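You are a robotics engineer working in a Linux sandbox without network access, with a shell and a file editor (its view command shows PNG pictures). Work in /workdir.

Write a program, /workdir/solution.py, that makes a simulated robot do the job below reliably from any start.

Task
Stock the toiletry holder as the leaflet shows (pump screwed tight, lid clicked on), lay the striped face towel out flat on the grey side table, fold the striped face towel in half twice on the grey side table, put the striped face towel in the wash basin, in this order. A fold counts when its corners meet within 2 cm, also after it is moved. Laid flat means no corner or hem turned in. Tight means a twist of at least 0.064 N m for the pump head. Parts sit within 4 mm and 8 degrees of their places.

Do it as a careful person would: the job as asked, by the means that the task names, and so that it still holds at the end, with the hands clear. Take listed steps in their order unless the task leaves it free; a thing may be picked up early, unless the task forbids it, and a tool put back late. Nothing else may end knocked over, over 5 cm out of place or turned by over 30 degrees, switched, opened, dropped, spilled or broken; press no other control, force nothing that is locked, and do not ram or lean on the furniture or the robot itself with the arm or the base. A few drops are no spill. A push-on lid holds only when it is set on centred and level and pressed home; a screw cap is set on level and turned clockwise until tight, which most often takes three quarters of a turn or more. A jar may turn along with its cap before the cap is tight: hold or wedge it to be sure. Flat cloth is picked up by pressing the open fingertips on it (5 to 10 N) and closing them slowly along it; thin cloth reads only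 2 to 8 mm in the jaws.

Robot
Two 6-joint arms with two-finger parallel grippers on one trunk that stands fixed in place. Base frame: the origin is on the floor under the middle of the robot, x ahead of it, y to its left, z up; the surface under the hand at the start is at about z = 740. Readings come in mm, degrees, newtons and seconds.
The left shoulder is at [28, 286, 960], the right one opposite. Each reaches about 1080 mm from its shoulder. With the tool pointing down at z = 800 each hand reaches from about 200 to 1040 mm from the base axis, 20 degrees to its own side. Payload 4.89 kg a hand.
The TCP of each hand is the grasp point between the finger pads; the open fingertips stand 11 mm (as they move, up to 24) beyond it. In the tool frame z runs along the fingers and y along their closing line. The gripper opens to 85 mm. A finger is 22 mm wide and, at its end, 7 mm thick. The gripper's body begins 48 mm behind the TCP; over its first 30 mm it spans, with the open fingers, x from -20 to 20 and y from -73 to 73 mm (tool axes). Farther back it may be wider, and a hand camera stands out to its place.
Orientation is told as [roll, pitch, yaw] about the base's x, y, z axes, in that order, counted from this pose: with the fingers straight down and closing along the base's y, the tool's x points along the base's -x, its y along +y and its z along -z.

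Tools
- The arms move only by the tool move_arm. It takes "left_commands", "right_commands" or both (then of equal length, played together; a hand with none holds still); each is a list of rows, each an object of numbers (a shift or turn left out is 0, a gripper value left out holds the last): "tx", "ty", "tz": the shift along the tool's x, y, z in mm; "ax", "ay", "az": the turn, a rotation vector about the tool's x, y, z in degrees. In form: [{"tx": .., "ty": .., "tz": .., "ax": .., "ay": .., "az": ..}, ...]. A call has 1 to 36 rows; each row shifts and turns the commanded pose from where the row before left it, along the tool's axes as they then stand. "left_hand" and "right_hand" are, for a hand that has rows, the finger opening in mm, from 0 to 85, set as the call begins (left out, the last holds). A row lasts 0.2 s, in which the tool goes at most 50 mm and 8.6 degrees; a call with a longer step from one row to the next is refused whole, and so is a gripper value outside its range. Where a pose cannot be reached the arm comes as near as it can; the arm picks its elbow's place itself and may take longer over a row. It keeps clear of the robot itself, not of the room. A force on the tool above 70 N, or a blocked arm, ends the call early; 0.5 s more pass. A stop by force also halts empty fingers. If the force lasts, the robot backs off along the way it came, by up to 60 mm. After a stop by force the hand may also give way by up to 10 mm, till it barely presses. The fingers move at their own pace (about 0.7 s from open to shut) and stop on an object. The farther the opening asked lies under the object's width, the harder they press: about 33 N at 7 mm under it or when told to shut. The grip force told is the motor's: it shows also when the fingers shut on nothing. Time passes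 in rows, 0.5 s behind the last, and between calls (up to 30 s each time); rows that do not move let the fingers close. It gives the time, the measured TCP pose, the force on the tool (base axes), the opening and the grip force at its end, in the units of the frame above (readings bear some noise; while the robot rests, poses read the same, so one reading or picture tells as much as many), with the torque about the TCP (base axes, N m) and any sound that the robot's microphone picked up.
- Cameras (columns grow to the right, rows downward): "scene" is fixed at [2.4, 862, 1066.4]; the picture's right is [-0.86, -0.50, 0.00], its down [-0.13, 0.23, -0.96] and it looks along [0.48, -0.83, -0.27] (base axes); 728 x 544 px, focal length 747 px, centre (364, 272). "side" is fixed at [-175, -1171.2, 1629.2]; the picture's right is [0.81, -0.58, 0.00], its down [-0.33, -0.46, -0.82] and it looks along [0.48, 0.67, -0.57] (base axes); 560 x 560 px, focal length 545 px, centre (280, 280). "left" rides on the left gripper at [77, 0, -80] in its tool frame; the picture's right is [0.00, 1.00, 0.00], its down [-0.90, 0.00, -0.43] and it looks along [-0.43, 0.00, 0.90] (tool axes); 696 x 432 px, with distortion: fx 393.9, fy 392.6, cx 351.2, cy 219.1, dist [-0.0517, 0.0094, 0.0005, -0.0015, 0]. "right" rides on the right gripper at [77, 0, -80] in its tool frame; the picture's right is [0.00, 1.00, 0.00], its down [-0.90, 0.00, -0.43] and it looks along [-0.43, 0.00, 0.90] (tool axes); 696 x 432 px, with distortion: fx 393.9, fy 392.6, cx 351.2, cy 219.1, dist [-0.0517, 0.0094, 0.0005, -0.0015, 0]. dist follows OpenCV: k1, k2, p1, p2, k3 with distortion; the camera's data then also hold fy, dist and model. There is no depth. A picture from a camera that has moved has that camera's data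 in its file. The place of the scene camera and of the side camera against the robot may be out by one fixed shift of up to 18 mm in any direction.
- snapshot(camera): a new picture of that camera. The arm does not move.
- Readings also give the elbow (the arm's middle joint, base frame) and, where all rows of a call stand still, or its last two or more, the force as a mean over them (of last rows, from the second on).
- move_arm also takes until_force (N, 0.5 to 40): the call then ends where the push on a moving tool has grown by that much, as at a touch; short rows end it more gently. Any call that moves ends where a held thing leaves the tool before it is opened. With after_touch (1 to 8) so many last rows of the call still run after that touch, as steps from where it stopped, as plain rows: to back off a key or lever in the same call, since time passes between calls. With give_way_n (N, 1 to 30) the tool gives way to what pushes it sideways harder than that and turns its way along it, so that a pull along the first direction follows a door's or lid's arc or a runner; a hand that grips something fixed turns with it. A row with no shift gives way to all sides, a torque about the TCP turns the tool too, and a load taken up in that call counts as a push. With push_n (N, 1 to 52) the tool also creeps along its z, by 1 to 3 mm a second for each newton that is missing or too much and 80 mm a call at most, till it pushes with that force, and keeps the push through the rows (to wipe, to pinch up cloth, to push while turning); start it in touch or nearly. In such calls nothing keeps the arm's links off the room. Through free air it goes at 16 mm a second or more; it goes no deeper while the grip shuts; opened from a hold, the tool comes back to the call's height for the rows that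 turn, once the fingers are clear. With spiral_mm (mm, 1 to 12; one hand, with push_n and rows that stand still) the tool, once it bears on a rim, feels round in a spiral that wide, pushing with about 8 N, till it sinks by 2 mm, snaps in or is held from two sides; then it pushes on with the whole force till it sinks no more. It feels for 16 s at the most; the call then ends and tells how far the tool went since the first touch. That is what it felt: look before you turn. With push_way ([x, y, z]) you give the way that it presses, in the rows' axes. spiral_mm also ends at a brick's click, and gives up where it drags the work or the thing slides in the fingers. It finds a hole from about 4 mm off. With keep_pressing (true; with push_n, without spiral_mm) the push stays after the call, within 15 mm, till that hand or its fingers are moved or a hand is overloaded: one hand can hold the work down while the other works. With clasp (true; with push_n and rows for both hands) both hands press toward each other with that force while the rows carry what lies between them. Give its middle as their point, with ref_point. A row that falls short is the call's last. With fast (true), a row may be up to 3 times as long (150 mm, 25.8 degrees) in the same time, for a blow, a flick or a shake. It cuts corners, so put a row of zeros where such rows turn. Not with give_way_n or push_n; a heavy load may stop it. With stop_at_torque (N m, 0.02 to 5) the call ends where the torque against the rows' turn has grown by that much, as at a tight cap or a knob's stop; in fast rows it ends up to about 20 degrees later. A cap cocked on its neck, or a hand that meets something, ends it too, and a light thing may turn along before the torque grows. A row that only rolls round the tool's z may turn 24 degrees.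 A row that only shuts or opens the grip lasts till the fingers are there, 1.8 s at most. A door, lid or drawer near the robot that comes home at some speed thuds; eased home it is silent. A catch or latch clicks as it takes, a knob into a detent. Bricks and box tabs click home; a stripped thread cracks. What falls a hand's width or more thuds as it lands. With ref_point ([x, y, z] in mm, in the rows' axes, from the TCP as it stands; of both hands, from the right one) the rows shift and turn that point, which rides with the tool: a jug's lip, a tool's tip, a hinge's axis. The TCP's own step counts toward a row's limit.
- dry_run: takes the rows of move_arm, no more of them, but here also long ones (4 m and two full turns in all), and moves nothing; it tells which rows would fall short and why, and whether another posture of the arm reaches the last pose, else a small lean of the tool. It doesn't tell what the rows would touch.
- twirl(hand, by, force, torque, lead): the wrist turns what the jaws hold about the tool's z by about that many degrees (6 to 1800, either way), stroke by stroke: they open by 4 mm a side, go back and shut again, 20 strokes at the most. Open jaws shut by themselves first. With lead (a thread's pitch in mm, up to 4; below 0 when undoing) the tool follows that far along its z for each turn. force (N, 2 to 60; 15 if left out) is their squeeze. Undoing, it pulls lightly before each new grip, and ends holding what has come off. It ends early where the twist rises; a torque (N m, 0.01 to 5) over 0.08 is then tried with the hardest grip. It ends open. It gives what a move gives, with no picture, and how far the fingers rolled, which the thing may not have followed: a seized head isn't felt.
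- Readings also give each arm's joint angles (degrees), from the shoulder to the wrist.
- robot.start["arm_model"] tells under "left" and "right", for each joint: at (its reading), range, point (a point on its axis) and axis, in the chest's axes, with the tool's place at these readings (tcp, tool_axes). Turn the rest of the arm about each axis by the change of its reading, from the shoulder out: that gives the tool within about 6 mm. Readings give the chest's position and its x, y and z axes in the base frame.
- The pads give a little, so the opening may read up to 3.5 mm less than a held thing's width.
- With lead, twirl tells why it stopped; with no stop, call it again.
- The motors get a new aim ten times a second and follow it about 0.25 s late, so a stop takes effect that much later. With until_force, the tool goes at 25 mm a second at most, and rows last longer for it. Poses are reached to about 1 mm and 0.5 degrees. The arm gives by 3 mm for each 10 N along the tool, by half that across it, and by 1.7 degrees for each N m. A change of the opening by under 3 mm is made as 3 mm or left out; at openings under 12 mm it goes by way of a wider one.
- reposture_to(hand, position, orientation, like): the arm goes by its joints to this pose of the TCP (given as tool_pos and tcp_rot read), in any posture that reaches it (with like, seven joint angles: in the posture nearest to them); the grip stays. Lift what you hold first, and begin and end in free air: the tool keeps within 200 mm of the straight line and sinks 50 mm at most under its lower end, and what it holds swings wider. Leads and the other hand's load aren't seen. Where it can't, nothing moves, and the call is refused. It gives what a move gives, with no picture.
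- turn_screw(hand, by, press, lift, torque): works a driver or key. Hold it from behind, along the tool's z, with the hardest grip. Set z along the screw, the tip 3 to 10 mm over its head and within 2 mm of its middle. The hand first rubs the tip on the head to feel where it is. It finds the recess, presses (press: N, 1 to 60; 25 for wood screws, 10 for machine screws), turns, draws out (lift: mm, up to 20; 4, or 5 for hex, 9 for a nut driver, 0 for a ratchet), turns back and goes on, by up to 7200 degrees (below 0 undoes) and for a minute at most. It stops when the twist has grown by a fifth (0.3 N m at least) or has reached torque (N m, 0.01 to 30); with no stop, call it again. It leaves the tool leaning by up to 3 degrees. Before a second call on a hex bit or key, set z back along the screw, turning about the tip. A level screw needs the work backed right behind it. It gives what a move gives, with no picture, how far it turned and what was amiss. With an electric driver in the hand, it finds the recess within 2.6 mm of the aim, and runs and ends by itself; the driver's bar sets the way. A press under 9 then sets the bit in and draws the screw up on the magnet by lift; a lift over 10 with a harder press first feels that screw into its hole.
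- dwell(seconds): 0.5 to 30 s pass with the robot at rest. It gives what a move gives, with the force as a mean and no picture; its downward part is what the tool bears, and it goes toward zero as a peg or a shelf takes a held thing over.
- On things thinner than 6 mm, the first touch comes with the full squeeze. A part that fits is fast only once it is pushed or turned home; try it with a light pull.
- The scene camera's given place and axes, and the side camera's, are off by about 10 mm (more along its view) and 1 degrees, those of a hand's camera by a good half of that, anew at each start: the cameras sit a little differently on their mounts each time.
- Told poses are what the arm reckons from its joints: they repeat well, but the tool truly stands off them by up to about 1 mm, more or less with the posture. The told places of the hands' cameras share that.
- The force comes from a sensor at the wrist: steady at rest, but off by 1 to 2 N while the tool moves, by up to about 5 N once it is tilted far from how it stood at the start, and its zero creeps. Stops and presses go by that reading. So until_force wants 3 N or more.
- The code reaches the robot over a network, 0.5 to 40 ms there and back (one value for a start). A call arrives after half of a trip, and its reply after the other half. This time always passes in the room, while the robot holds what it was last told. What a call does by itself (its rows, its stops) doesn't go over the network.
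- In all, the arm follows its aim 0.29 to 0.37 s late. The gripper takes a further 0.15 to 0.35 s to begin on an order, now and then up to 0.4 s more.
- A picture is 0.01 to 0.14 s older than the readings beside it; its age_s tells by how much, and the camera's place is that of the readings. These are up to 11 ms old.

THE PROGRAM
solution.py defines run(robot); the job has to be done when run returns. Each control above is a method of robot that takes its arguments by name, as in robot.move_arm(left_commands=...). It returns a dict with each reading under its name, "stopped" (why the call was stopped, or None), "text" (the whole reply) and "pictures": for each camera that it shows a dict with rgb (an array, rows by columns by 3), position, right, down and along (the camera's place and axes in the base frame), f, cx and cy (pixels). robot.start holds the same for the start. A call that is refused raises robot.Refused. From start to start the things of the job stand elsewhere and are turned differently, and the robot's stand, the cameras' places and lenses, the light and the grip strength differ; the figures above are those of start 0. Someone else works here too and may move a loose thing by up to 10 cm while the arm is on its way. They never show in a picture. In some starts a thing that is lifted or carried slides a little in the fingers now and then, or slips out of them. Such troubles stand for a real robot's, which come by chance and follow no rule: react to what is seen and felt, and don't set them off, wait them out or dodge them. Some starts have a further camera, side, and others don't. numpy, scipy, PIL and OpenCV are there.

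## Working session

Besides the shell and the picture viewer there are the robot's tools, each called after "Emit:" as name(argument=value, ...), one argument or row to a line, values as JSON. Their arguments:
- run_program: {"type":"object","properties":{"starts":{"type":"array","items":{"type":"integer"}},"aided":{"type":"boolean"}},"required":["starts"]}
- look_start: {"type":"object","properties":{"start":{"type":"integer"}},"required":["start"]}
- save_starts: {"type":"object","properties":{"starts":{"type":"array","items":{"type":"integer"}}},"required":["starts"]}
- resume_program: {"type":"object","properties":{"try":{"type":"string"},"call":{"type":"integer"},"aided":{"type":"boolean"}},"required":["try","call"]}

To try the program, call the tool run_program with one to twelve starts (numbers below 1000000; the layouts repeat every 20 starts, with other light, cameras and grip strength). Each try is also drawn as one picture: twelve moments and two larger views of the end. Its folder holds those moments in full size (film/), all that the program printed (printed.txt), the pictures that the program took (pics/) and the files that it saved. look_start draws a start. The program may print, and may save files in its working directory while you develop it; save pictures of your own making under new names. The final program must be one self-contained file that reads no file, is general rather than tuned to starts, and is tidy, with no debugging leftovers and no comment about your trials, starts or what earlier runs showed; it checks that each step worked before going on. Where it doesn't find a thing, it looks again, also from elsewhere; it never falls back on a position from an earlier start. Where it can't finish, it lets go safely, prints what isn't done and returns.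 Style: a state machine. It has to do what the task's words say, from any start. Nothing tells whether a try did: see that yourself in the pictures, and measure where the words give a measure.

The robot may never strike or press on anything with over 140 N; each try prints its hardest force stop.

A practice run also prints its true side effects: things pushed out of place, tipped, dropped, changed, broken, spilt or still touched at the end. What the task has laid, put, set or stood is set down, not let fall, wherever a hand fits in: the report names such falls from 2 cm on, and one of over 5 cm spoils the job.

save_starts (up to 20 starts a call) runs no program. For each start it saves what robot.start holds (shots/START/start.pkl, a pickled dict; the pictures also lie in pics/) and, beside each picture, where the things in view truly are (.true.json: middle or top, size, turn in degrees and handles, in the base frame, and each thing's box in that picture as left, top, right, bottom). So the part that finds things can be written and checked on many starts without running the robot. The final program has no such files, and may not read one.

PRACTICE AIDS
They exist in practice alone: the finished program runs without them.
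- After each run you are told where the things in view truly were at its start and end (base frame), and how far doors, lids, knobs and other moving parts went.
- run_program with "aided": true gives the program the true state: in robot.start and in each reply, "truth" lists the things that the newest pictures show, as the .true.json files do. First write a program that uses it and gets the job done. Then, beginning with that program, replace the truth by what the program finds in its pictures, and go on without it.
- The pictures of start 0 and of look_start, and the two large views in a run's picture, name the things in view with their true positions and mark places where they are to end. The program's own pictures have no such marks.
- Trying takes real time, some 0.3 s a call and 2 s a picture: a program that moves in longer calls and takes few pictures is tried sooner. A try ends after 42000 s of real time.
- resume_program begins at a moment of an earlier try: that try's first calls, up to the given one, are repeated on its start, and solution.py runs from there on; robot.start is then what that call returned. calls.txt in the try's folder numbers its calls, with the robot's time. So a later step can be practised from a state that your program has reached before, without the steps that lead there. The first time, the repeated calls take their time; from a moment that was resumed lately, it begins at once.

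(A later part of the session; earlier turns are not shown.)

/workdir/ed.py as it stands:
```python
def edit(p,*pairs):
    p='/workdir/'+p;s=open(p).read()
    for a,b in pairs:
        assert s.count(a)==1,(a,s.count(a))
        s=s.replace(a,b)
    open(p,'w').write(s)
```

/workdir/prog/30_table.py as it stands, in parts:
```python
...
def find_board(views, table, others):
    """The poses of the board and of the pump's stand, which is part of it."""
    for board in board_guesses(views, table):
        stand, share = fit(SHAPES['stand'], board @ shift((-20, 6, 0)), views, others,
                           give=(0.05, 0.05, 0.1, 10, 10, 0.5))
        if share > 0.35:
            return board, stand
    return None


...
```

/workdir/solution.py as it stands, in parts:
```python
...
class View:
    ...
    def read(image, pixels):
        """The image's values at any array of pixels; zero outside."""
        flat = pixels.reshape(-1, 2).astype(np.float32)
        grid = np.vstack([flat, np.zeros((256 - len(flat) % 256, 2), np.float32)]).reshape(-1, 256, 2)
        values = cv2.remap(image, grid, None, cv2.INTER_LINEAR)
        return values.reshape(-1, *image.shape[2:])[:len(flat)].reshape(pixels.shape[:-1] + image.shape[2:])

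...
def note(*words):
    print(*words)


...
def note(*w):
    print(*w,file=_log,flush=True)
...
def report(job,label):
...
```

```bash
cd /workdir && head -c 29000 prog/70_towel.py
```

```text
# ---------------------------------------------------------------------------------------------
# The states that deal with the towel
# ---------------------------------------------------------------------------------------------

SIDES = {'left': 1, 'right': -1}
TOWEL_STEPS = ('laid out flat', 'folded once', 'folded twice', 'put in the basin')
MOST_LAYS = 60
LEAFLET_VIEWS = ((-55, 10), (0, 0), (0, 30), (55, 10))  # its print is good for calibrating a camera

# A pinch: the opening of the fingers, how far inside the hem their middle is, how far they lean, how
# hard they press, and the least that the jaws read with all layers in them.
Pinch = collections.namedtuple('Pinch', 'opening inset tilt force least')
CORNER_PINCH, ATHWART_PINCH = Pinch(40, 10, 9, 7, 1), Pinch(40, 14, 0, 7, 1)
STACK_PINCH, MIDDLE_PINCH = Pinch(62, 22, 12, 10, 7.5), Pinch(50, 0, 0, 10, 1)

# A fold: its pinch, the height of its arc, the fingers' height and lean where they let go, how far
# beyond them the hem then lands, and the level of the cloth.
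Fold = collections.namedtuple('Fold', 'pinch rise height tilt flop level')
LONG_FOLD = Fold(Pinch(44, 14, 0, 7, 1), 95, 16, 0, 33.5, CLOTH_TOP)
SHORT_FOLD = Fold(Pinch(50, 16, 6, 7, 5.5), 145, 28, 20, 40.5, FOLDED_TOP)


def pinch_pose(point, inward, yaw, pinch):
    """The tool's pose with the outer fingertip on the table beside the hem, and the inner one over the cloth."""
    tip = point + pinch.inset * inward
    tip[2] = TABLE_TOP + (pinch.opening / 2 + 7) * math.sin(math.radians(pinch.tilt))
    return turn(-pinch.tilt * across(inward), tip) @ backed(tool_pose(tip, yaw), finger_reach(pinch.opening))


def tip_pose(point, height, yaw, opening=4.0, lean=np.zeros(3)):
    """The tool's pose with its fingertips at a height over a point of the table."""
    tip = vec(point[0], point[1], TABLE_TOP + height)
    return turn(across(lean), tip) @ backed(tool_pose(tip, yaw), finger_reach(opening))


def arc(start, end, yaw, fold):
    """The poses that carry a pinched hem over the cloth and down."""
    way = (end - start) * (1, 1, 0)
    return [tip_pose(start + part * way, lift * fold.rise + part * fold.height, yaw, lean=fold.tilt * part * unit(way))
            for part, lift in ((0.07, 0.37), (0.25, 0.82), (0.5, 0.93), (0.78, 0.42), (0.93, 0.13), (1, 0))]


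def packet_way(place, outward):
    """The poses that draw the folded towel, hanging by its corners, down on a place; the corners point `outward`."""
    way = ((-150, 300), (-150, 250), (-135, 220), (-95, 185), (5, 72), (55, 24), (100, 14))
    return [tip_pose(place + run * outward, height + place[2] - TABLE_TOP, heading(outward) - 90, 10) for run, height in way]


def hands_apart(left, right):
    return Bodies([(hand_shape(45), left)]).gaps(carry(right, hand_points(45))).min() >= 20


class Job(Stocking):
    """The whole job: after the stocking come the states for the towel."""

    def __init__(self, robot):
        super().__init__(robot)
        self.spot = self.basin_home = self.basin_away = self.towel = self.failed = None
        self.tried, self.bunched = [], []
        self.lays = self.stows = self.towel_steps = 0

    def move_both(self, ways, **options):
        stopped = self.hands.follow(ways, **options)
        if stopped:
            raise Setback(f'a hand was stopped: {stopped}')

    def towel_view(self, hand):
        """A picture in which the other yellowish things are blanked out."""
        view = self.scene.without_leaflet(self.hands.snapshot(hand))
        for name in ('bottle', 'lid'):
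            view.blank(carry(self.scene.poses[name], SHAPES[name].shell(3, 200)))
        return view

    def outline(self, views, height=CLOTH_TOP):
        middle = self.scene.table[:2, 3]
        return Outline(views, (middle - TABLE_SIZE / 2 + 8, middle + TABLE_SIZE / 2 - 8), height)

    def look_down(self, centre, distance):
        """A picture from each hand that can get over its side of a place."""
        goals = {}
        for hand, side in SIDES.items():
            self.rise(hand, 900)
            poses = (viewpoint(centre + side * 130 * Y, distance, 0, pitch) for pitch in (20, 10, 0))
            goals[hand] = next((pose for pose in poses if self.hands.arms[hand].strain(pose) < 2), PARKED[hand])
        self.fly(**goals)
        return [self.towel_view(hand) for hand in HANDS if goals[hand] is not PARKED[hand]]

    def see_towel(self, centre, distance=430, level=CLOTH_TOP):
        """The towel's outline; if a part of it is not in sight, the hands look from other places too."""
        views = []
        for aside in (-20, -70, 60):
            views += self.look_down(centre + aside * X, distance)
            towel = self.outline(views, level)
            if towel.whole:
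                break
            centre, distance = towel.middle if towel.area > 2000 else self.spot - 150 * Y, distance + 40
        if towel.area < 8000:
            raise Setback('the towel was not found')
        note('  towel', towel.whole, towel.area, towel.corners()[:, :2].round(1).tolist(), round(towel.unevenness(), 1), np.round(towel.size()))
        return towel

    def see_basin(self):
        """The basin's pose; if it is not where it was, the right hand looks from other places too."""
        scene, views = self.scene, []
        self.rise()
        self.fly(left=PARKED['left'])
        self.rise('right')
        places = [(carry(scene.table, (x, y, 0)), stances) for x, y, stances in
                  ((-110, -220, ((-70, 10), (0, -10), (0, 35), (70, 10))), (-110, -330, [(0, 15)]), (60, -330, [(0, 15)]))]
        if 'basin' in scene.poses:
            places.insert(0, (place_of(scene.poses['basin']), [(0, 15), (-50, 10)]))
        for centre, stances in places:
            views += self.look_round(centre, 400, stances, 'right')
            if 'basin' not in scene.poses:
                if len(stances) > 1:
                    continue
                self.hands.calibrate('right', views)
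            basin, share = find_basin(views, scene.table)
            note('  basin', basin is not None and (place_of(basin), heading(basin[:3, 0])), share)
            if share > 0.22:
                scene.poses['basin'] = basin
                return basin
        raise Setback('the basin was not found')

    def slide_basin(self, y):
        """Pushes the basin by its right wall with two fingers, which also set it straight."""
        hands, basin = self.hands, self.scene.poses['basin']
        away = y < basin[1, 3]
        start = carry(basin, (0, -105 + (45 if away else -36), 0))
        end = vec(basin[0, 3], y - 105 + (14 if away else -11), 0)
        ways = [[tip_pose(start, 150, yaw, 85), tip_pose(start, 32, yaw, 85), tip_pose(end, 32, yaw, 85)] for yaw in (-90, 90)]
        over, down, pushed = min(ways, key=lambda way: sum(map(hands.arms['right'].strain, way)))
        self.fly(right=over)
        self.move(raised(down, 35), hand='right')
        if hands.go(down, hand='right', step=5, until_force=6):
            raise Setback('the fingers met the rim of the basin')
        stopped = hands.go(pushed, hand='right', step=10, until_force=20)
        note('  pushed', stopped, hands.force('right'))
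        self.move(shift((6 if away else -6) * Y) @ hands.pose('right'), raised(hands.pose('right'), 120), hand='right')
        self.scene.poses['basin'] = shift((basin[0, 3], y, TABLE_TOP))

    def map_towel(self):
        """Chooses the place for the towel, between the board and the basin, and how far the basin must give way."""
        scene, basin = self.scene, self.see_basin()
        self.hands.calibrate('right', self.look_round(place_of(scene.poses['leaflet']), 480, LEAFLET_VIEWS, 'right'))
        near = scene.table[0, 3] - TABLE_SIZE[0] / 2
        x = near + np.clip(scene.poses['leaflet'][0, 3] - near - TOWEL_WIDTH - 68, 25, 105) + TOWEL_WIDTH / 2
        rims = np.vstack([carry(scene.board, ring(160, 120, 0, 10)[0]), carry(scene.poses['holder'], ring(110, 48, 0, 10)[0])])
        rims = np.vstack([rims, *(carry(scene.poses[name], SHAPES[name].shell(0, 50)) for name in SEATS if name in scene.poses)])
        left = rims[np.abs(rims[:, 0] - x) < TOWEL_WIDTH / 2 + 50, 1].min() - 30
        wanted = left - TOWEL_LENGTH - 80 - 105
        self.basin_home = basin[1, 3]
        self.basin_away = min(max(wanted, scene.table[1, 3] - TABLE_SIZE[1] / 2 + 35), self.basin_home)
        self.spot = vec(x, left - TOWEL_LENGTH / 2 + np.clip(self.basin_away - wanted - 12, -12, 24) / 2, TABLE_TOP)
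        note('  room', self.spot, wanted - basin[1, 3], self.basin_away - basin[1, 3])
        return 'make_room'

    def make_room(self):
        """Pushes the basin aside until the towel can lie flat."""
        if self.see_basin()[1, 3] < self.basin_away + 10:
            return 'spread'
        self.slide_basin(self.basin_away)
        return 'make_room'

    def return_basin(self):
        """Pushes the basin back until it is in its own place."""
        if self.see_basin()[1, 3] > self.basin_home - 25:
            return 'stow'
        self.slide_basin(self.basin_home)
        return 'return_basin'

    def clearance(self, hand, tool, opening):
        """How far a hand that pinches there stays from the things; negative if it cannot get there."""
        arm = self.hands.arms[hand]
        if max(arm.strain(raised(tool, height)) for height in (0, 130)) == math.inf or arm.solve(tool)[-1] < -110:
            return -1.0
        points = np.vstack([hand_points(width) for width in range(opening, 0, -14)])
        return Bodies(self.scene.things()).gaps(carry(tool, points)).min()

    def pinch(self, tools, marks, pinch, level=CLOTH_TOP):
        """Presses the open fingertips on the cloth and closes them.

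        On the way down each hand checks that its mark, a tip of the outline, is still in its place.
        """
        hands = self.hands
        self.tried += marks.values()
        idle = {hand: PARKED[hand] for hand in HANDS if hand not in tools}
        self.fly(pinch.opening, **idle, **{hand: raised(tool, 130) for hand, tool in tools.items()})
        for hand, mark in marks.items():
            towel = self.outline([self.towel_view(hand)], level)
            offset = min(((tip.place - mark) * (1, 1, 0) for tip in towel.tips()), key=norm, default=100 * X)
            note('  hover', hand, offset[:2].round(1), norm((towel.points - mark)[:, :2]).min().round())
            if norm(offset) < 22:
                tools[hand] = shift(offset) @ tools[hand]
            elif norm((towel.points - mark)[:, :2]).min() > 15 and self.tries_at(mark) < 2:
                raise Setback('the towel is not where it was')
        self.move_both({hand: [raised(tool, 45 if marks else 100)] for hand, tool in tools.items()})
        landing = dict(tools)
        while landing and hands.follow({hand: [raised(tool, 3)] for hand, tool in landing.items()}, step=5, until_force=4):
            del landing[max(landing, key=lambda hand: hands.force(hand)[2])]
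        hands.send({hand: [STILL] * 3 for hand in tools}, push_n=pinch.force)
        note('  pressed', [(hands.force(hand)[2], (place_of(hands.pose(hand)) - place_of(tool)).round(1).tolist()) for hand, tool in tools.items()])
        hands.send({hand: [STILL] for hand in tools}, 0, push_n=pinch.force)
        note('  pinched', [(hands.width(hand), (place_of(hands.pose(hand)) - place_of(tool)).round(1).tolist()) for hand, tool in tools.items()])
        if min(map(hands.width, tools)) < pinch.least or not set(tools) <= set(hands.holders()):
            self.let_go(tools, pinch.opening - 10)
            raise Setback('the fingers did not catch the cloth')

    def let_go(self, names, opening):
        hands = self.hands
        note('  let go', [(hands.width(hand), place_of(hands.pose(hand)).tolist(), hands.force(hand).tolist()) for hand in names])
        hands.send({hand: [STILL] for hand in names}, opening)
        hands.follow({hand: [raised(hands.pose(hand), 70)] for hand in names}, step=14)

    def tries_at(self, point):
        return sum(int(norm((place - point)[:2]) < 20) for place in self.tried)

    def tip_pinch(self, hand, tip):
        """The kind of pinch for a tip of the outline and the tool's pose, or None if there is no room for it.

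        The fingers close toward the tip; after two misses they close athwart.
        """
        side, tries = SIDES[hand], self.tries_at(tip.place) % 3
        pinch = CORNER_PINCH._replace(inset=CORNER_PINCH.inset + 3 * tries)
        ways = [(ATHWART_PINCH, 0, 90)] * (tries == 2) + [(pinch, twist, twist) for twist in (0, 15, -15, 30, -30, 45, -45)]
        for half_turn, (pinch, twist, closing) in itertools.product((0, 180), ways):
            inward = carry(turn(twist * Z), tip.inward)
            point = tip.place + 17 * (tip.inward - (tip.inward @ inward) * inward)
            yaw = side * (heading(tip.inward) + closing + 90) % 180
            yaw -= math.copysign(half_turn, yaw - 60)
            tool = pinch_pose(point, inward, side * yaw, pinch)
            if abs(yaw - 60) < 121 and self.clearance(hand, tool, pinch.opening) > 4:
                return pinch, tool
        return None

    def choose_tips(self, towel):
        """The tips that are most likely the ends of a hem, best a long one, or else one tip; and how to pinch them."""
        tips = towel.tips()
        note('  tips', [(*tip.place[:2].round().tolist(), round(heading(tip.inward)), tip.plain) for tip in tips])
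        openness = towel.area / (TOWEL_LENGTH * TOWEL_WIDTH)
        doubt = 100 if (self.lays or self.tried) and openness < 0.9 else 25

        def cost(choice):
            first, second = (list(choice.values())[end] for end in (0, -1))
            line = second.place - first.place
            excess = norm(line) - TOWEL_LENGTH
            facing = max(angle_between(first.inward, line), angle_between(second.inward, -line)) < 22
            opposite = first.plain and second.plain and facing and excess > -90
            doubts = sum(doubt * (not tip.plain) + 20 * self.tries_at(tip.place) for tip in choice.values())
            return max(2 * excess - 20, -0.5 * excess, 0) + doubts + 120 * opposite + 0.015 * (first.place + second.place)[0]

        choices = [{hand: tip} for hand in HANDS for tip in tips if SIDES[hand] * (tip.place - self.spot)[1] > -60]
        if self.lays % 4 < 3 or openness > 0.7:
            choices += [dict(zip(HANDS, pair)) for pair in itertools.permutations(tips, 2)
                        if norm(pair[0].place - pair[1].place) > 140 and angle_between(pair[0].place - pair[1].place, Y) < 90]
        for choice in sorted(choices, key=cost):
            pinches = {hand: self.tip_pinch(hand, tip) for hand, tip in choice.items()}
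            if all(pinches.values()) and (len(pinches) == 1 or hands_apart(*(tool for _, tool in pinches.values()))):
                return choice, pinches
        return {}, {}

    def spread(self):
        """Looks whether the towel lies flat; if not, takes it up by its corners."""
        self.towel = towel = self.see_towel(self.spot)
        self.towel_steps = int(towel.whole and towel.unevenness() < 10 + np.clip(self.lays - 3, 0, 3))
        if self.towel_steps:
            return 'fold_long'
        if self.lays >= MOST_LAYS:
            return 'stuck'
        tips, pinches = self.choose_tips(towel)
        if not tips or self.in_basin(towel.middle):
            return 'fetch'
        self.bunched = [hand for hand, (pinch, _) in pinches.items() if pinch is ATHWART_PINCH]
        tools = {hand: tool for hand, (_, tool) in pinches.items()}
        note('  chosen', {hand: (*tip.place[:2].round().tolist(), round(heading(tools[hand][:3, 1]) - 90)) for hand, tip in tips.items()}, self.bunched)
        self.pinch(tools, {hand: tip.place for hand, tip in tips.items()}, CORNER_PINCH)
        self.tried = []
        self.lays += 1
        return 'lay' if len(tools) == 2 else 'trail'

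    def lay(self):
        """Lifts the towel by two corners, draws it taut and lays it down toward the robot."""
        hands = self.hands

        def pair_at(x, half, height):
            return {hand: tip_pose(self.spot + (x + 80 * (hand in self.bunched and x < 0), side * half, 0), height, 60 * side,
                                   lean=min(310 - height, 0) / 3.5 * X) for hand, side in SIDES.items()}

        def span():
            return place_of(hands.pose('left')) - place_of(hands.pose('right'))

        far, near, widest = TOWEL_WIDTH / 2, -TOWEL_WIDTH / 2, TOWEL_LENGTH / 2
        half = np.clip(norm(span()) / 2 - 12, 110, widest)
        starts, goals = {hand: raised(hands.pose(hand), 100) for hand in HANDS}, pair_at(far + 45, half, 285)
        middle = np.mean([place_of(pose) for pose in (*starts.values(), *goals.values())], 0)
        halfway = {hand: frame((start @ turn(turn_between(start, goals[hand]) / 2))[:3, :3],
                               middle + SIDES[hand] * half * unit(unit(span()) + Y)) for hand, start in starts.items()}
        if hands.follow({hand: [starts[hand], halfway[hand], goals[hand]] for hand in HANDS}, step=35):
            return 'trail'
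        for _ in range(3):
            slack = hands.force('right')[1] - hands.force('left')[1] < 2.5 and norm(span()) < 2 * widest
            if slack and len(hands.holders()) == 2:
                hands.follow({hand: [pose] for hand, pose in pair_at(far + 45, widest + 3, 285).items()}, step=3, until_force=3)
                note('  stretched', round(norm(span())), hands.force('left'), hands.force('right'))
        note('  taut', round(norm(span())), hands.force('left'), hands.force('right'), hands.width('left'), hands.width('right'))
        if len(hands.holders()) < 2:
            return 'trail'
        turning = max(near + 50, 400 - self.spot[0])
        way = [(far + 45, 285), (far + 15, 265), (far - 30, 210), (turning + 40, 210), (turning, 310), (far + 45, 300),
               (far + 45, 285), (far + 15, 270), (far - 30, 240)]
        if norm(span()) < 320:  # by a short hem it is too long for the room, and gets a pleat
            way = [(x, height + TOWEL_LENGTH - TOWEL_WIDTH) for x, height in way] + [(far - 110, 295), (far - 40, 225)]
        way = [pair_at(x, norm(span()) / 2 - 3, height) for x, height in way + [(near + 60, 50), (near + 25, 19), (near + 5, 7)]]
        if hands.follow({hand: [poses[hand] for poses in way] for hand in HANDS}, step=30) and hands.pose()[2, 3] > 820:
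            return 'trail'
        self.smooth_corners(way[-1])
        return 'spread'

    def smooth_corners(self, tools):
        """Lets the corners go, strokes them outward with the inner fingers and pats them down."""
        hands = self.hands
        hands.send({hand: [STILL] for hand in HANDS}, 24)
        hands.follow({hand: [raised(tools[hand], -0.5) @ shift(24 * side * Y)] for hand, side in SIDES.items()}, step=9)
        hands.send({hand: [STILL] * 3 for hand in HANDS}, push_n=5)
        self.let_go(HANDS, 24)

    def trail(self):
        """Lets the towel hang from one hand, and draws it out on the table so that its corners show."""
        hands = self.hands
        for hand in hands.holders()[:1]:
            side, other = SIDES[hand], HANDS[hand == 'left']
            hands.grip(60, other)
            self.rise(other, 1050)
            self.fly(**{other: PARKED[other]})
            start, end = self.spot + (70, -side * 130, 0), self.spot + (-100, side * 195, 0)
            way = [(0, 460, 35), (0.1, 410, 30)] * int(hands.pose(hand)[2, 3] < 820) + [(0.9, 45, 0), (1, 7, 0)]
            way = [tip_pose(start + part * (end - start), height, 60 * side, lean=lean * unit(end - start))
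                   for part, height, lean in way]
            note('  trail', [round(hands.arms[hand].strain(pose), 1) for pose in way])
            self.rise(hand, 860)
            self.move(*(pose for pose in way if hands.arms[hand].strain(pose) < math.inf), hand=hand, step=35)
            self.let_go([hand], 24)
        return 'spread'

    def in_basin(self, points, margin=0.0):
        return bool(np.all(np.abs(carry(inverse(self.scene.poses['basin']), points)[..., :2]) < vec(160, 105) + margin))

    def fetch(self):
        """Takes the towel by its middle, from wherever no corner can be pinched, and brings it to its place."""
        self.lays += 1
        hand = 'left' if self.towel.middle[1] > self.spot[1] + 100 else 'right'
        tools = [pinch_pose(self.towel.core, X, yaw, MIDDLE_PINCH) for yaw in (90, -90, 45, -45, 0)]
        tool = max(tools, key=lambda tool: min(self.clearance(hand, raised(tool, 8), MIDDLE_PINCH.opening), 3.5))
        self.pinch({hand: tool}, {}, MIDDLE_PINCH)
        self.rise(hand, 1080)
        self.lay_packet(packet_way(self.spot + (-55, 60, 0), Y), hand)
        return 'make_room'

    def fold_over(self, ends, fold):
        """Carries each hand's point of the hem over to its mate.

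        `ends` gives for each hand: its point and the mate, the corners next to them, and the hand's yaw.
        """
        hands, pinch = self.hands, fold.pinch
        ways = {hand: unit(end - start) for hand, (start, end, *_) in ends.items()}
        tools = {hand: pinch_pose(start, ways[hand], yaw, pinch) for hand, (start, *_, yaw) in ends.items()}
        note('  clear', [round(self.clearance(hand, tool, pinch.opening)) for hand, tool in tools.items()])
        self.pinch(tools, {hand: end[2] for hand, end in ends.items()}, pinch, fold.level)
        starts = {hand: place_of(hands.pose(hand)) for hand in ends}
        goals = {hand: end - (fold.flop + 0.38 * pinch.opening) * ways[hand] for hand, (_, end, *_) in ends.items()}
        self.move_both({hand: arc(starts[hand], goals[hand], ends[hand][-1], fold)[:4] for hand in ends}, step=30)
        for hand, (_, end, _, mate, _) in ends.items():
            points = self.outline([self.towel_view(hand)], fold.level).points - mate
            ahead, aside = points @ ways[hand], points @ unit(end - mate - (end - mate) @ ways[hand] * ways[hand])
            hem = ahead[(np.abs(ahead) < 45) & (np.abs(aside - max(norm(end - mate), 39)) < 21)]
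            note('  mate', hand, mate[:2], len(hem), len(hem) and (np.median(hem) * ways[hand])[:2])
            if len(hem) > 20:
                goals[hand] = end + (np.median(hem) - (end - mate) @ ways[hand] - fold.flop) * ways[hand]
        self.move_both({hand: arc(starts[hand], goals[hand], ends[hand][-1], fold)[4:] for hand in ends}, step=15)
        self.let_go(ends, pinch.opening - 20)

    def fold_long(self):
        """Lays the far hem on the near one, a little to the left, as the second fold draws the inner layer back."""
        near_left, near_right, far_right, far_left = self.towel.corners()
        hem = unit(far_left + near_left - far_right - near_right)
        middle = (near_left + near_right) / 2 + 8 * hem
        half = norm(far_left - far_right) / 2 - 16
        ends = {}
        for hand, far, near in (('left', far_left, near_left), ('right', far_right, near_right)):
            side = SIDES[hand]
            start, end = far - 16 * side * hem, middle + side * half * unit(near_left - near_right)
            ends[hand] = start, end, far, near, heading(hem) - 90 + 90 * side
        self.fold_over(ends, LONG_FOLD)
        return 'fold_short'

    def fold_short(self):
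        """Checks the first fold, and lays the right end on the left one."""
        towel = self.see_towel(self.spot - 68 * X, 350, FOLDED_TOP)
        if not towel.measures(FOLDED_SIZE, 13):
            return 'make_room'
        self.towel_steps = 2
        near_left, near_right, far_right, far_left = towel.corners()
        start, end = near_right + 64 * unit(far_right - near_right), near_left + 66 * unit(far_left - near_left)
        yaw = heading(near_left - near_right) - 90
        poses = [pinch_pose(start, unit(end - start), yaw, SHORT_FOLD.pinch), *arc(start, end, yaw, SHORT_FOLD)]
        hand = min(HANDS, key=lambda hand: max(map(self.hands.arms[hand].strain, poses)) + (hand == 'left'))
        self.fold_over({hand: (start, end, near_right, near_left, yaw)}, SHORT_FOLD)
        return 'return_basin'

    def take_packet(self, towel):
        """Pinches the four corners of the folded towel, so that they stay together, and peels it off the table.

        Says whether the lowest corner came along. After each miss, the pinch is deeper.
        """
        near_left, near_right, _, _ = towel.corners()
        deeper = 3 * min(self.stows, 3)
        pinch = STACK_PINCH._replace(inset=STACK_PINCH.inset + deeper, opening=STACK_PINCH.opening + 2 * deeper)
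        self.stows += 1
        for angle in (42, 49, 56, 63):
            inward = carry(turn(angle * Z), unit(near_right - near_left))
            yaw = heading(inward) + 90
            tool = pinch_pose(near_left - 3 * across(inward), inward, yaw, pinch)
            note('  clear', angle, round(self.clearance('right', tool, pinch.opening)))
            if self.clearance('right', tool, pinch.opening) > 4:
                break
        self.pinch({'right': tool}, {'right': near_left}, pinch, PACKET_TOP)
        report(self, 'pinched')
        start = place_of(self.hands.pose('right'))
        way = [tip_pose(start + run * inward, height, yaw) for run, height in ((10, 63), (40, 110), (63, 165), (100, 240), (100, 300))]
        self.move(*way[:2], hand='right', step=30, rest=1)
        bared = near_left + np.arange(0, 22)[:, None, None] * inward + np.arange(-6, 7)[:, None] * across(inward)
        left_behind = map_of([self.towel_view('right')], CLOTH_TOP - PACKET_TOP, yellowness, bared.astype(np.float32))
        note('  bared', np.isnan(left_behind).mean(), np.nansum(left_behind) / left_behind.size)
        if np.nansum(left_behind) > 0.3 * left_behind.size:
            return False
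        self.move(*way[2:], hand='right', step=30)
        report(self, 'hanging')
        return True

    def lay_packet(self, way, hand='right'):
        self.move(*self.hands.arms[hand].sweep(self.hands.pose(hand), way[0], 4), hand=hand, step=30, rest=3)
        self.move(*way[1:], hand=hand, step=22)
        note('  let go', self.hands.width(hand), place_of(self.hands.pose(hand)), self.hands.force(hand))
        report(self, 'down')
        self.hands.grip(40, hand)
        self.move(raised(way[-1], 120), hand=hand, step=12)

    def stow(self):
        """Checks the second fold, and lays the folded towel lengthwise in the basin."""
        towel = self.see_towel(self.spot + (-68, 100, 0), 350, PACKET_TOP)
        if self.in_basin(towel.middle):
            return 'finish'
        if not towel.measures(PACKET_SIZE, (13, 20)):
            return 'make_room'
        self.towel_steps = 3
        if not self.take_packet(towel):
            self.put_down()
            return 'make_room'
        basin = self.scene.poses['basin']
        ways = [packet_way(carry(basin, (ahead, 0, 4)), carry(turn(angle * Z), basin[:3, 0]))
                for angle in (214, 34) for ahead in (0, 10, 20, 30)]
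        note('  ways', [round(max(map(self.hands.arms['right'].strain, way)), 1) for way in ways])
        self.lay_packet(min(ways, key=lambda way: max(1, *map(self.hands.arms['right'].strain, way))))
        return 'finish'

    def finish(self):
        """Checks that the towel lies in the basin, still folded."""
        views = []
        for distance, aside in ((380, -20), (430, -60), (430, 40)):
            centre = place_of(self.scene.poses['basin']) + aside * X
            views += map(self.scene.without_leaflet, self.look_round(centre, distance, [(0, 20)], 'right'))
            self.towel = towel = self.outline(views, PACKET_TOP + 4)
            note('  final', towel.whole, np.round(towel.size()), towel.area, np.abs(carry(inverse(self.scene.poses['basin']), towel.points)[:, :2]).max(0))
            if towel.measures(PACKET_SIZE, (16, 23)) and self.in_basin(towel.points, 10):
                self.towel_steps = 4
                return 'done'
        self.towel_steps = 0
        return 'fetch' if towel.area > 8000 else 'make_room'

    def put_down(self):
        """Lowers whatever the hands hold until it rests, and lets it go."""
        hands, holders = self.hands, self.hands.holders()
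        if holders:
            height = min(hands.pose(hand)[2, 3] for hand in holders) - TABLE_TOP - 35
            hands.follow({hand: [raised(hands.pose(hand), -max(height, 0))] for hand in holders}, step=5, until_force=4)
            self.let_go(holders, max(map(hands.width, holders)) + 22)

    def recover(self):
        """After a setback: frees the hands, and goes on with a state that begins with a look."""
        if hasattr(Stocking, self.failed):
            return self.put_back()
        self.put_down()
        return 'make_room' if self.failed in ('lay', 'trail', 'fetch', 'fold_long') else self.failed

    def restore_basin(self):
        if self.basin_home is not None:
            self.return_basin()

    def park(self):
        for hand
```

```bash
cd /workdir && tail -n 16 prog/70_towel.py && cat dev_tail.py xv.py ed.py && cat x.py | head -60 && python3 -m pyflakes --version; python3 -m pycodestyle --version; python3 --version
```

```text
        return 'make_room' if self.failed in ('lay', 'trail', 'fetch', 'fold_long') else self.failed

    def restore_basin(self):
        if self.basin_home is not None:
            self.return_basin()

    def park(self):
        for hand in HANDS:
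            self.rise(hand)
        self.fly(**PARKED)

    def undone(self):
        scene = self.scene
        return ([f'the {name} is not in its place' for name in SEATS if name not in scene.seated] +
                [f'the {name} is not fastened' for name in SEATS if SEATS[name].travel and name not in scene.fastened] +
                [f'the towel is not {step}' for step in TOWEL_STEPS[self.towel_steps:]])

import json as _json, time as _time, pickle as _pickle, os as _os, traceback as _tb
np.set_printoptions(suppress=True,precision=2,linewidth=200)
class Rec:
    def __init__(s, robot):
        s._r = robot; s.start = robot.start; s.Refused = robot.Refused; s.n = 0
        s.f = open('log.jsonl', 'w'); s._w('start', {}, robot.start, 0)
    def _w(s, name, k, r, dt):
        d = {a: b for a, b in r.items() if a not in ('pictures',)}
        d['cams'] = {c: {a: np.asarray(b).tolist() for a, b in p.items() if a != 'rgb'} for c, p in r.get('pictures', {}).items()}
        s.f.write(_json.dumps(dict(n=s.n, name=name, args=k, dt=dt, reply=d), default=lambda o: np.asarray(o).tolist()) + '\n'); s.f.flush()
    def __getattr__(s, name):
        def f(**k):
            t = _time.time(); s.n += 1
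            r = getattr(s._r, name)(**k); s._w(name, k, r, _time.time() - t); return r
        return f
_log=open('notes.txt','w')
def note(*w):
    print(*w,file=_log,flush=True)
def _plain(o):
    if isinstance(o,Grasp): return ('Grasp',tuple(o))
    return o
def save_state(job,state,robot):
    d={k:_plain(v) for k,v in vars(job).items() if k not in('hands','scene','arm','towel')}
    _pickle.dump(dict(state=state,job=d,scene=vars(job.scene),readings={k:v for k,v in job.hands.readings.items() if k!='pictures'},mounts=job.hands.mounts,start={k:v for k,v in job._start.items() if k!='pictures'}),open(f'state_{robot.n:03d}_{state}.pkl','wb'))
def load_state(cls,robot,path):
    d=_pickle.load(open(path,'rb'));now=robot.start;robot.start=d['start'];job=cls(robot)
    for k,v in d['job'].items(): setattr(job,k,Grasp(*v[1]) if isinstance(v,tuple) and v and isinstance(v[0],str) and v[0]=='Grasp' else v)
    vars(job.scene).update(d['scene']);job.hands.readings.update(d['readings']);job.hands.mounts=d['mounts'];job._start=d['start']
    return job,d['state']

_KEYS={(535, 169): 0, (660, 285): 1, (493, 363): 2, (611, 295): 3, (718, 284): 4, (497, 396): 5, (516, 468): 6, (681, 388): 7, (501, 251): 8, (586, 368): 9, (588, 474): 10, (525, 387): 11, (627, 376): 12, (495, 263): 13, (481, 350): 14, (569, 350): 15, (592, 470): 16, (578, 392): 17, (674, 280): 18, (646, 462): 19}
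def layout(robot):
    p=robot.start['left_tool_pos'];return min(_KEYS.items(),key=lambda k:abs(k[0][0]-p[0])+abs(k[0][1]-p[1]))[1]
SKIP=False
def run(robot):
    _run(Rec(robot))
def edit(p,*pairs):
    p='/workdir/'+p;s=open(p).read()
    for a,b in pairs:
        assert s.count(a)==1,(a,s.count(a))
        s=s.replace(a,b)
    open(p,'w').write(s)
def corners_now(job):
    t=[t for t in job.hands.readings.get('truth') or [] if t['name']=='striped face towel']
    return (np.array(t[0]['own_corners']),t[0].get('lies_open')) if t else (None,None)
def report(job,label):
    c,o=corners_now(job)
    if c is None: return 0
    s=max(norm(a[:2]-b[:2]) for a in c for b in c);s3=max(norm(a-b) for a in c for b in c)
    if s<70:
        m=c.mean(0);tip=carry(job.hands.pose('right'),(0,0,24.5))
        note('  >>',f'{label:10s}','w',job.hands.width('right'),'mid',m.round().astype(int),'-tip',(m-tip).round().astype(int),'|',' '.join(str((p-m).round().astype(int)) for p in c),'spread',round(s),round(s3))
    else: note('  >>',label,' '.join(f'({p[0]:.0f},{p[1]:.0f},{p[2]-740:.0f})' for p in c),'spread',round(s),o)
    return s
STATES='map_table survey take bring seat put_aside screw press map_towel make_room spread lay trail fetch fold_long fold_short return_basin stow finish recover'.split()
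def _wrap(name):
    f=getattr(Job,name)
    def g(job):
        robot=job.hands.robot
        if not hasattr(job,'_start'): job._start={k:v for k,v in robot.start.items() if k!='pictures'}
        save_state(job,name,robot);note('==',name,job.part,robot.n,job.hands.readings['time'])
        try: nxt=f(job)
        except Setback as e: note('!!',e);raise
        except Exception: note('!!',_tb.format_exc());raise
        if name in('lay','trail','fetch','fold_long','fold_short','stow','finish'): report(job,name)
        if SKIP and nxt in('take','screw','press'): nxt='map_towel'
        return nxt
    setattr(Job,name,g)
for _n in STATES: _wrap(_n)
_run=run
SKIP=False
Python 3.13.15
python3.13: No module named pyflakes
python3.13: No module named pycodestyle
```

```bash
cd /workdir && cp -r prog prog_before_strip && cat > final.py <<'EOF'
"""Builds the clean program from prog/: drops note()/report() statements; lists leftovers."""
import ast, glob, re, sys, builtins
text = '\n\n\n'.join(open(p).read().strip('\n') for p in sorted(glob.glob('/workdir/prog/*.py'))) + '\n'
lines = text.split('\n')
def debug(n):
    if isinstance(n, ast.Expr) and isinstance(n.value, ast.Call) and getattr(n.value.func, 'id', '') in ('note', 'report'): return True
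    if isinstance(n, ast.If) and not n.orelse and all(map(debug, n.body)): return True
    return isinstance(n, ast.FunctionDef) and n.name == 'note'
drop = set()
for n in ast.walk(ast.parse(text)):
    if isinstance(n, ast.stmt) and debug(n): drop |= set(range(n.lineno - 1, n.end_lineno))
text = '\n'.join(l for k, l in enumerate(lines) if k not in drop)
text = re.sub(r'\n{4,}', '\n\n\n', text)
open(sys.argv[1] if len(sys.argv) > 1 else '/workdir/solution.py', 'w').write(text)
tree = ast.parse(text)
for f in ast.walk(tree):
    if isinstance(f, ast.FunctionDef):
        st = {n.id for n in ast.walk(f) if isinstance(n, ast.Name) and isinstance(n.ctx, ast.Store)} | {a.arg for a in f.args.args}
        ld = {n.id for n in ast.walk(f) if isinstance(n, ast.Name) and isinstance(n.ctx, ast.Load)}
        for v in st - ld - {'_', 'self'}: print('unused local', f.name, v)
words = re.findall(r'\w+', text)
for n in ast.walk(tree):
    names = []
    if isinstance(n, (ast.FunctionDef, ast.ClassDef)): names = [n.name]
    elif isinstance(n, (ast.Import, ast.ImportFrom)): names = [a.asname or a.name for a in n.names]
    elif isinstance(n, ast.Name) and isinstance(n.ctx, ast.Store) and n.id.isupper(): names = [n.id]
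    elif isinstance(n, ast.Attribute) and isinstance(n.ctx, ast.Store): names = [n.attr]
    for v in names:
        if words.count(v) < 2 and v != 'run': print('unused', v)
loaded = {n.attr for n in ast.walk(tree) if isinstance(n, ast.Attribute) and isinstance(n.ctx, ast.Load)}
for v in {n.attr for n in ast.walk(tree) if isinstance(n, ast.Attribute) and isinstance(n.ctx, ast.Store)} - loaded: print('attribute never read', v)
for k, l in enumerate(text.split('\n')):
    if len(l) > 120: print(k + 1, len(l), l)
print(len(text.split('\n')), 'lines')
EOF
python3 - <<'EOF'
from ed import edit
edit('prog/30_table.py',("if share > 0.35:\n            return board, stand","if share > 0.27:\n            return board, stand"))
EOF
python3 final.py /tmp/clean.py
```

```text
unused local plan_shift cost
unused local slide_basin stopped
unused on_level
357 125             result = least_squares(lambda v: np.append(meeting(v)[0], 0.4 * v / slack), values, loss='cauchy', f_scale=scale)
502 122         flat = cv2.GaussianBlur(votes[:, :, low:low + 3 + int(0.6 * shape.high[2] / self.CELL)].mean(2), (0, 0), size / 4)
696 122     points = [(0, y, 0) for y in np.arange(-half + 5, half, 10)] + [(x, y, 0) for x in (8, 16, 24) for y in (-half, half)]
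820 126         plain = abs(angle - 98) < 18 and norm(corner - self.points[index]) < 6 and yellow.min() > 0.8 and np.ptp(shades) < 0.7
991 122                     rows[hand].append(dict(zip(('tx', 'ty', 'tz', 'ax', 'ay', 'az'), map(float, (*move, *spin / count)))))
1144 137         more, opening = min((pose_cost(arm, bodies, pose @ grasp.tool, grasp.width, opening) + 0.04 * (grasp.opening - opening), opening)
1433 125         way = [first] * int(first[2, 3] > start[2, 3] + 1) + way[1:-1:2] + [last] + [goal] * int(last[2, 3] > goal[2, 3] + 1)
1447 122             poses = (viewpoint(centre, distance, yaw * part, pitch * part + 25 * (1 - part)) for part in (1, 0.6, 0.3, 0))
1531 125                           any(picks_of(self.arm, scene.bodies(name, other), name, pose, HOLDS[name] + SHIFTING_HOLDS[name])))
1799 125     return [tip_pose(place + run * outward, height + place[2] - TABLE_TOP, heading(outward) - 90, 10) for run, height in way]
1861 123                   ((-110, -220, ((-70, 10), (0, -10), (0, 35), (70, 10))), (-110, -330, [(0, 15)]), (60, -330, [(0, 15)]))]
1882 127         ways = [[tip_pose(start, 150, yaw, 85), tip_pose(start, 32, yaw, 85), tip_pose(end, 32, yaw, 85)] for yaw in (-90, 90)]
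1898 127         rims = np.vstack([carry(scene.board, ring(160, 120, 0, 10)[0]), carry(scene.poses['holder'], ring(110, 48, 0, 10)[0])])
1899 129         rims = np.vstack([rims, *(carry(scene.poses[name], SHAPES[name].shell(0, 50)) for name in SEATS if name in scene.poses)])
1947 123         while landing and hands.follow({hand: [raised(tool, 3)] for hand, tool in landing.items()}, step=5, until_force=4):
1970 124         ways = [(ATHWART_PINCH, 0, 90)] * (tries == 2) + [(pinch, twist, twist) for twist in (0, 15, -15, 30, -30, 45, -45)]
1994 125             return max(2 * excess - 20, -0.5 * excess, 0) + doubts + 120 * opposite + 0.015 * (first.place + second.place)[0]
1999 126                         if norm(pair[0].place - pair[1].place) > 140 and angle_between(pair[0].place - pair[1].place, Y) < 90]
2029 126             return {hand: tip_pose(self.spot + (x + 80 * (hand in self.bunched and x < 0), side * half, 0), height, 60 * side,
2046 128                 hands.follow({hand: [pose] for hand, pose in pair_at(far + 45, widest + 3, 285).items()}, step=3, until_force=3)
2054 129         way = [pair_at(x, norm(span()) / 2 - 3, height) for x, height in way + [(near + 60, 50), (near + 25, 19), (near + 5, 7)]]
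2165 135         way = [tip_pose(start + run * inward, height, yaw) for run, height in ((10, 63), (40, 110), (63, 165), (100, 240), (100, 300))]
2269 lines
```

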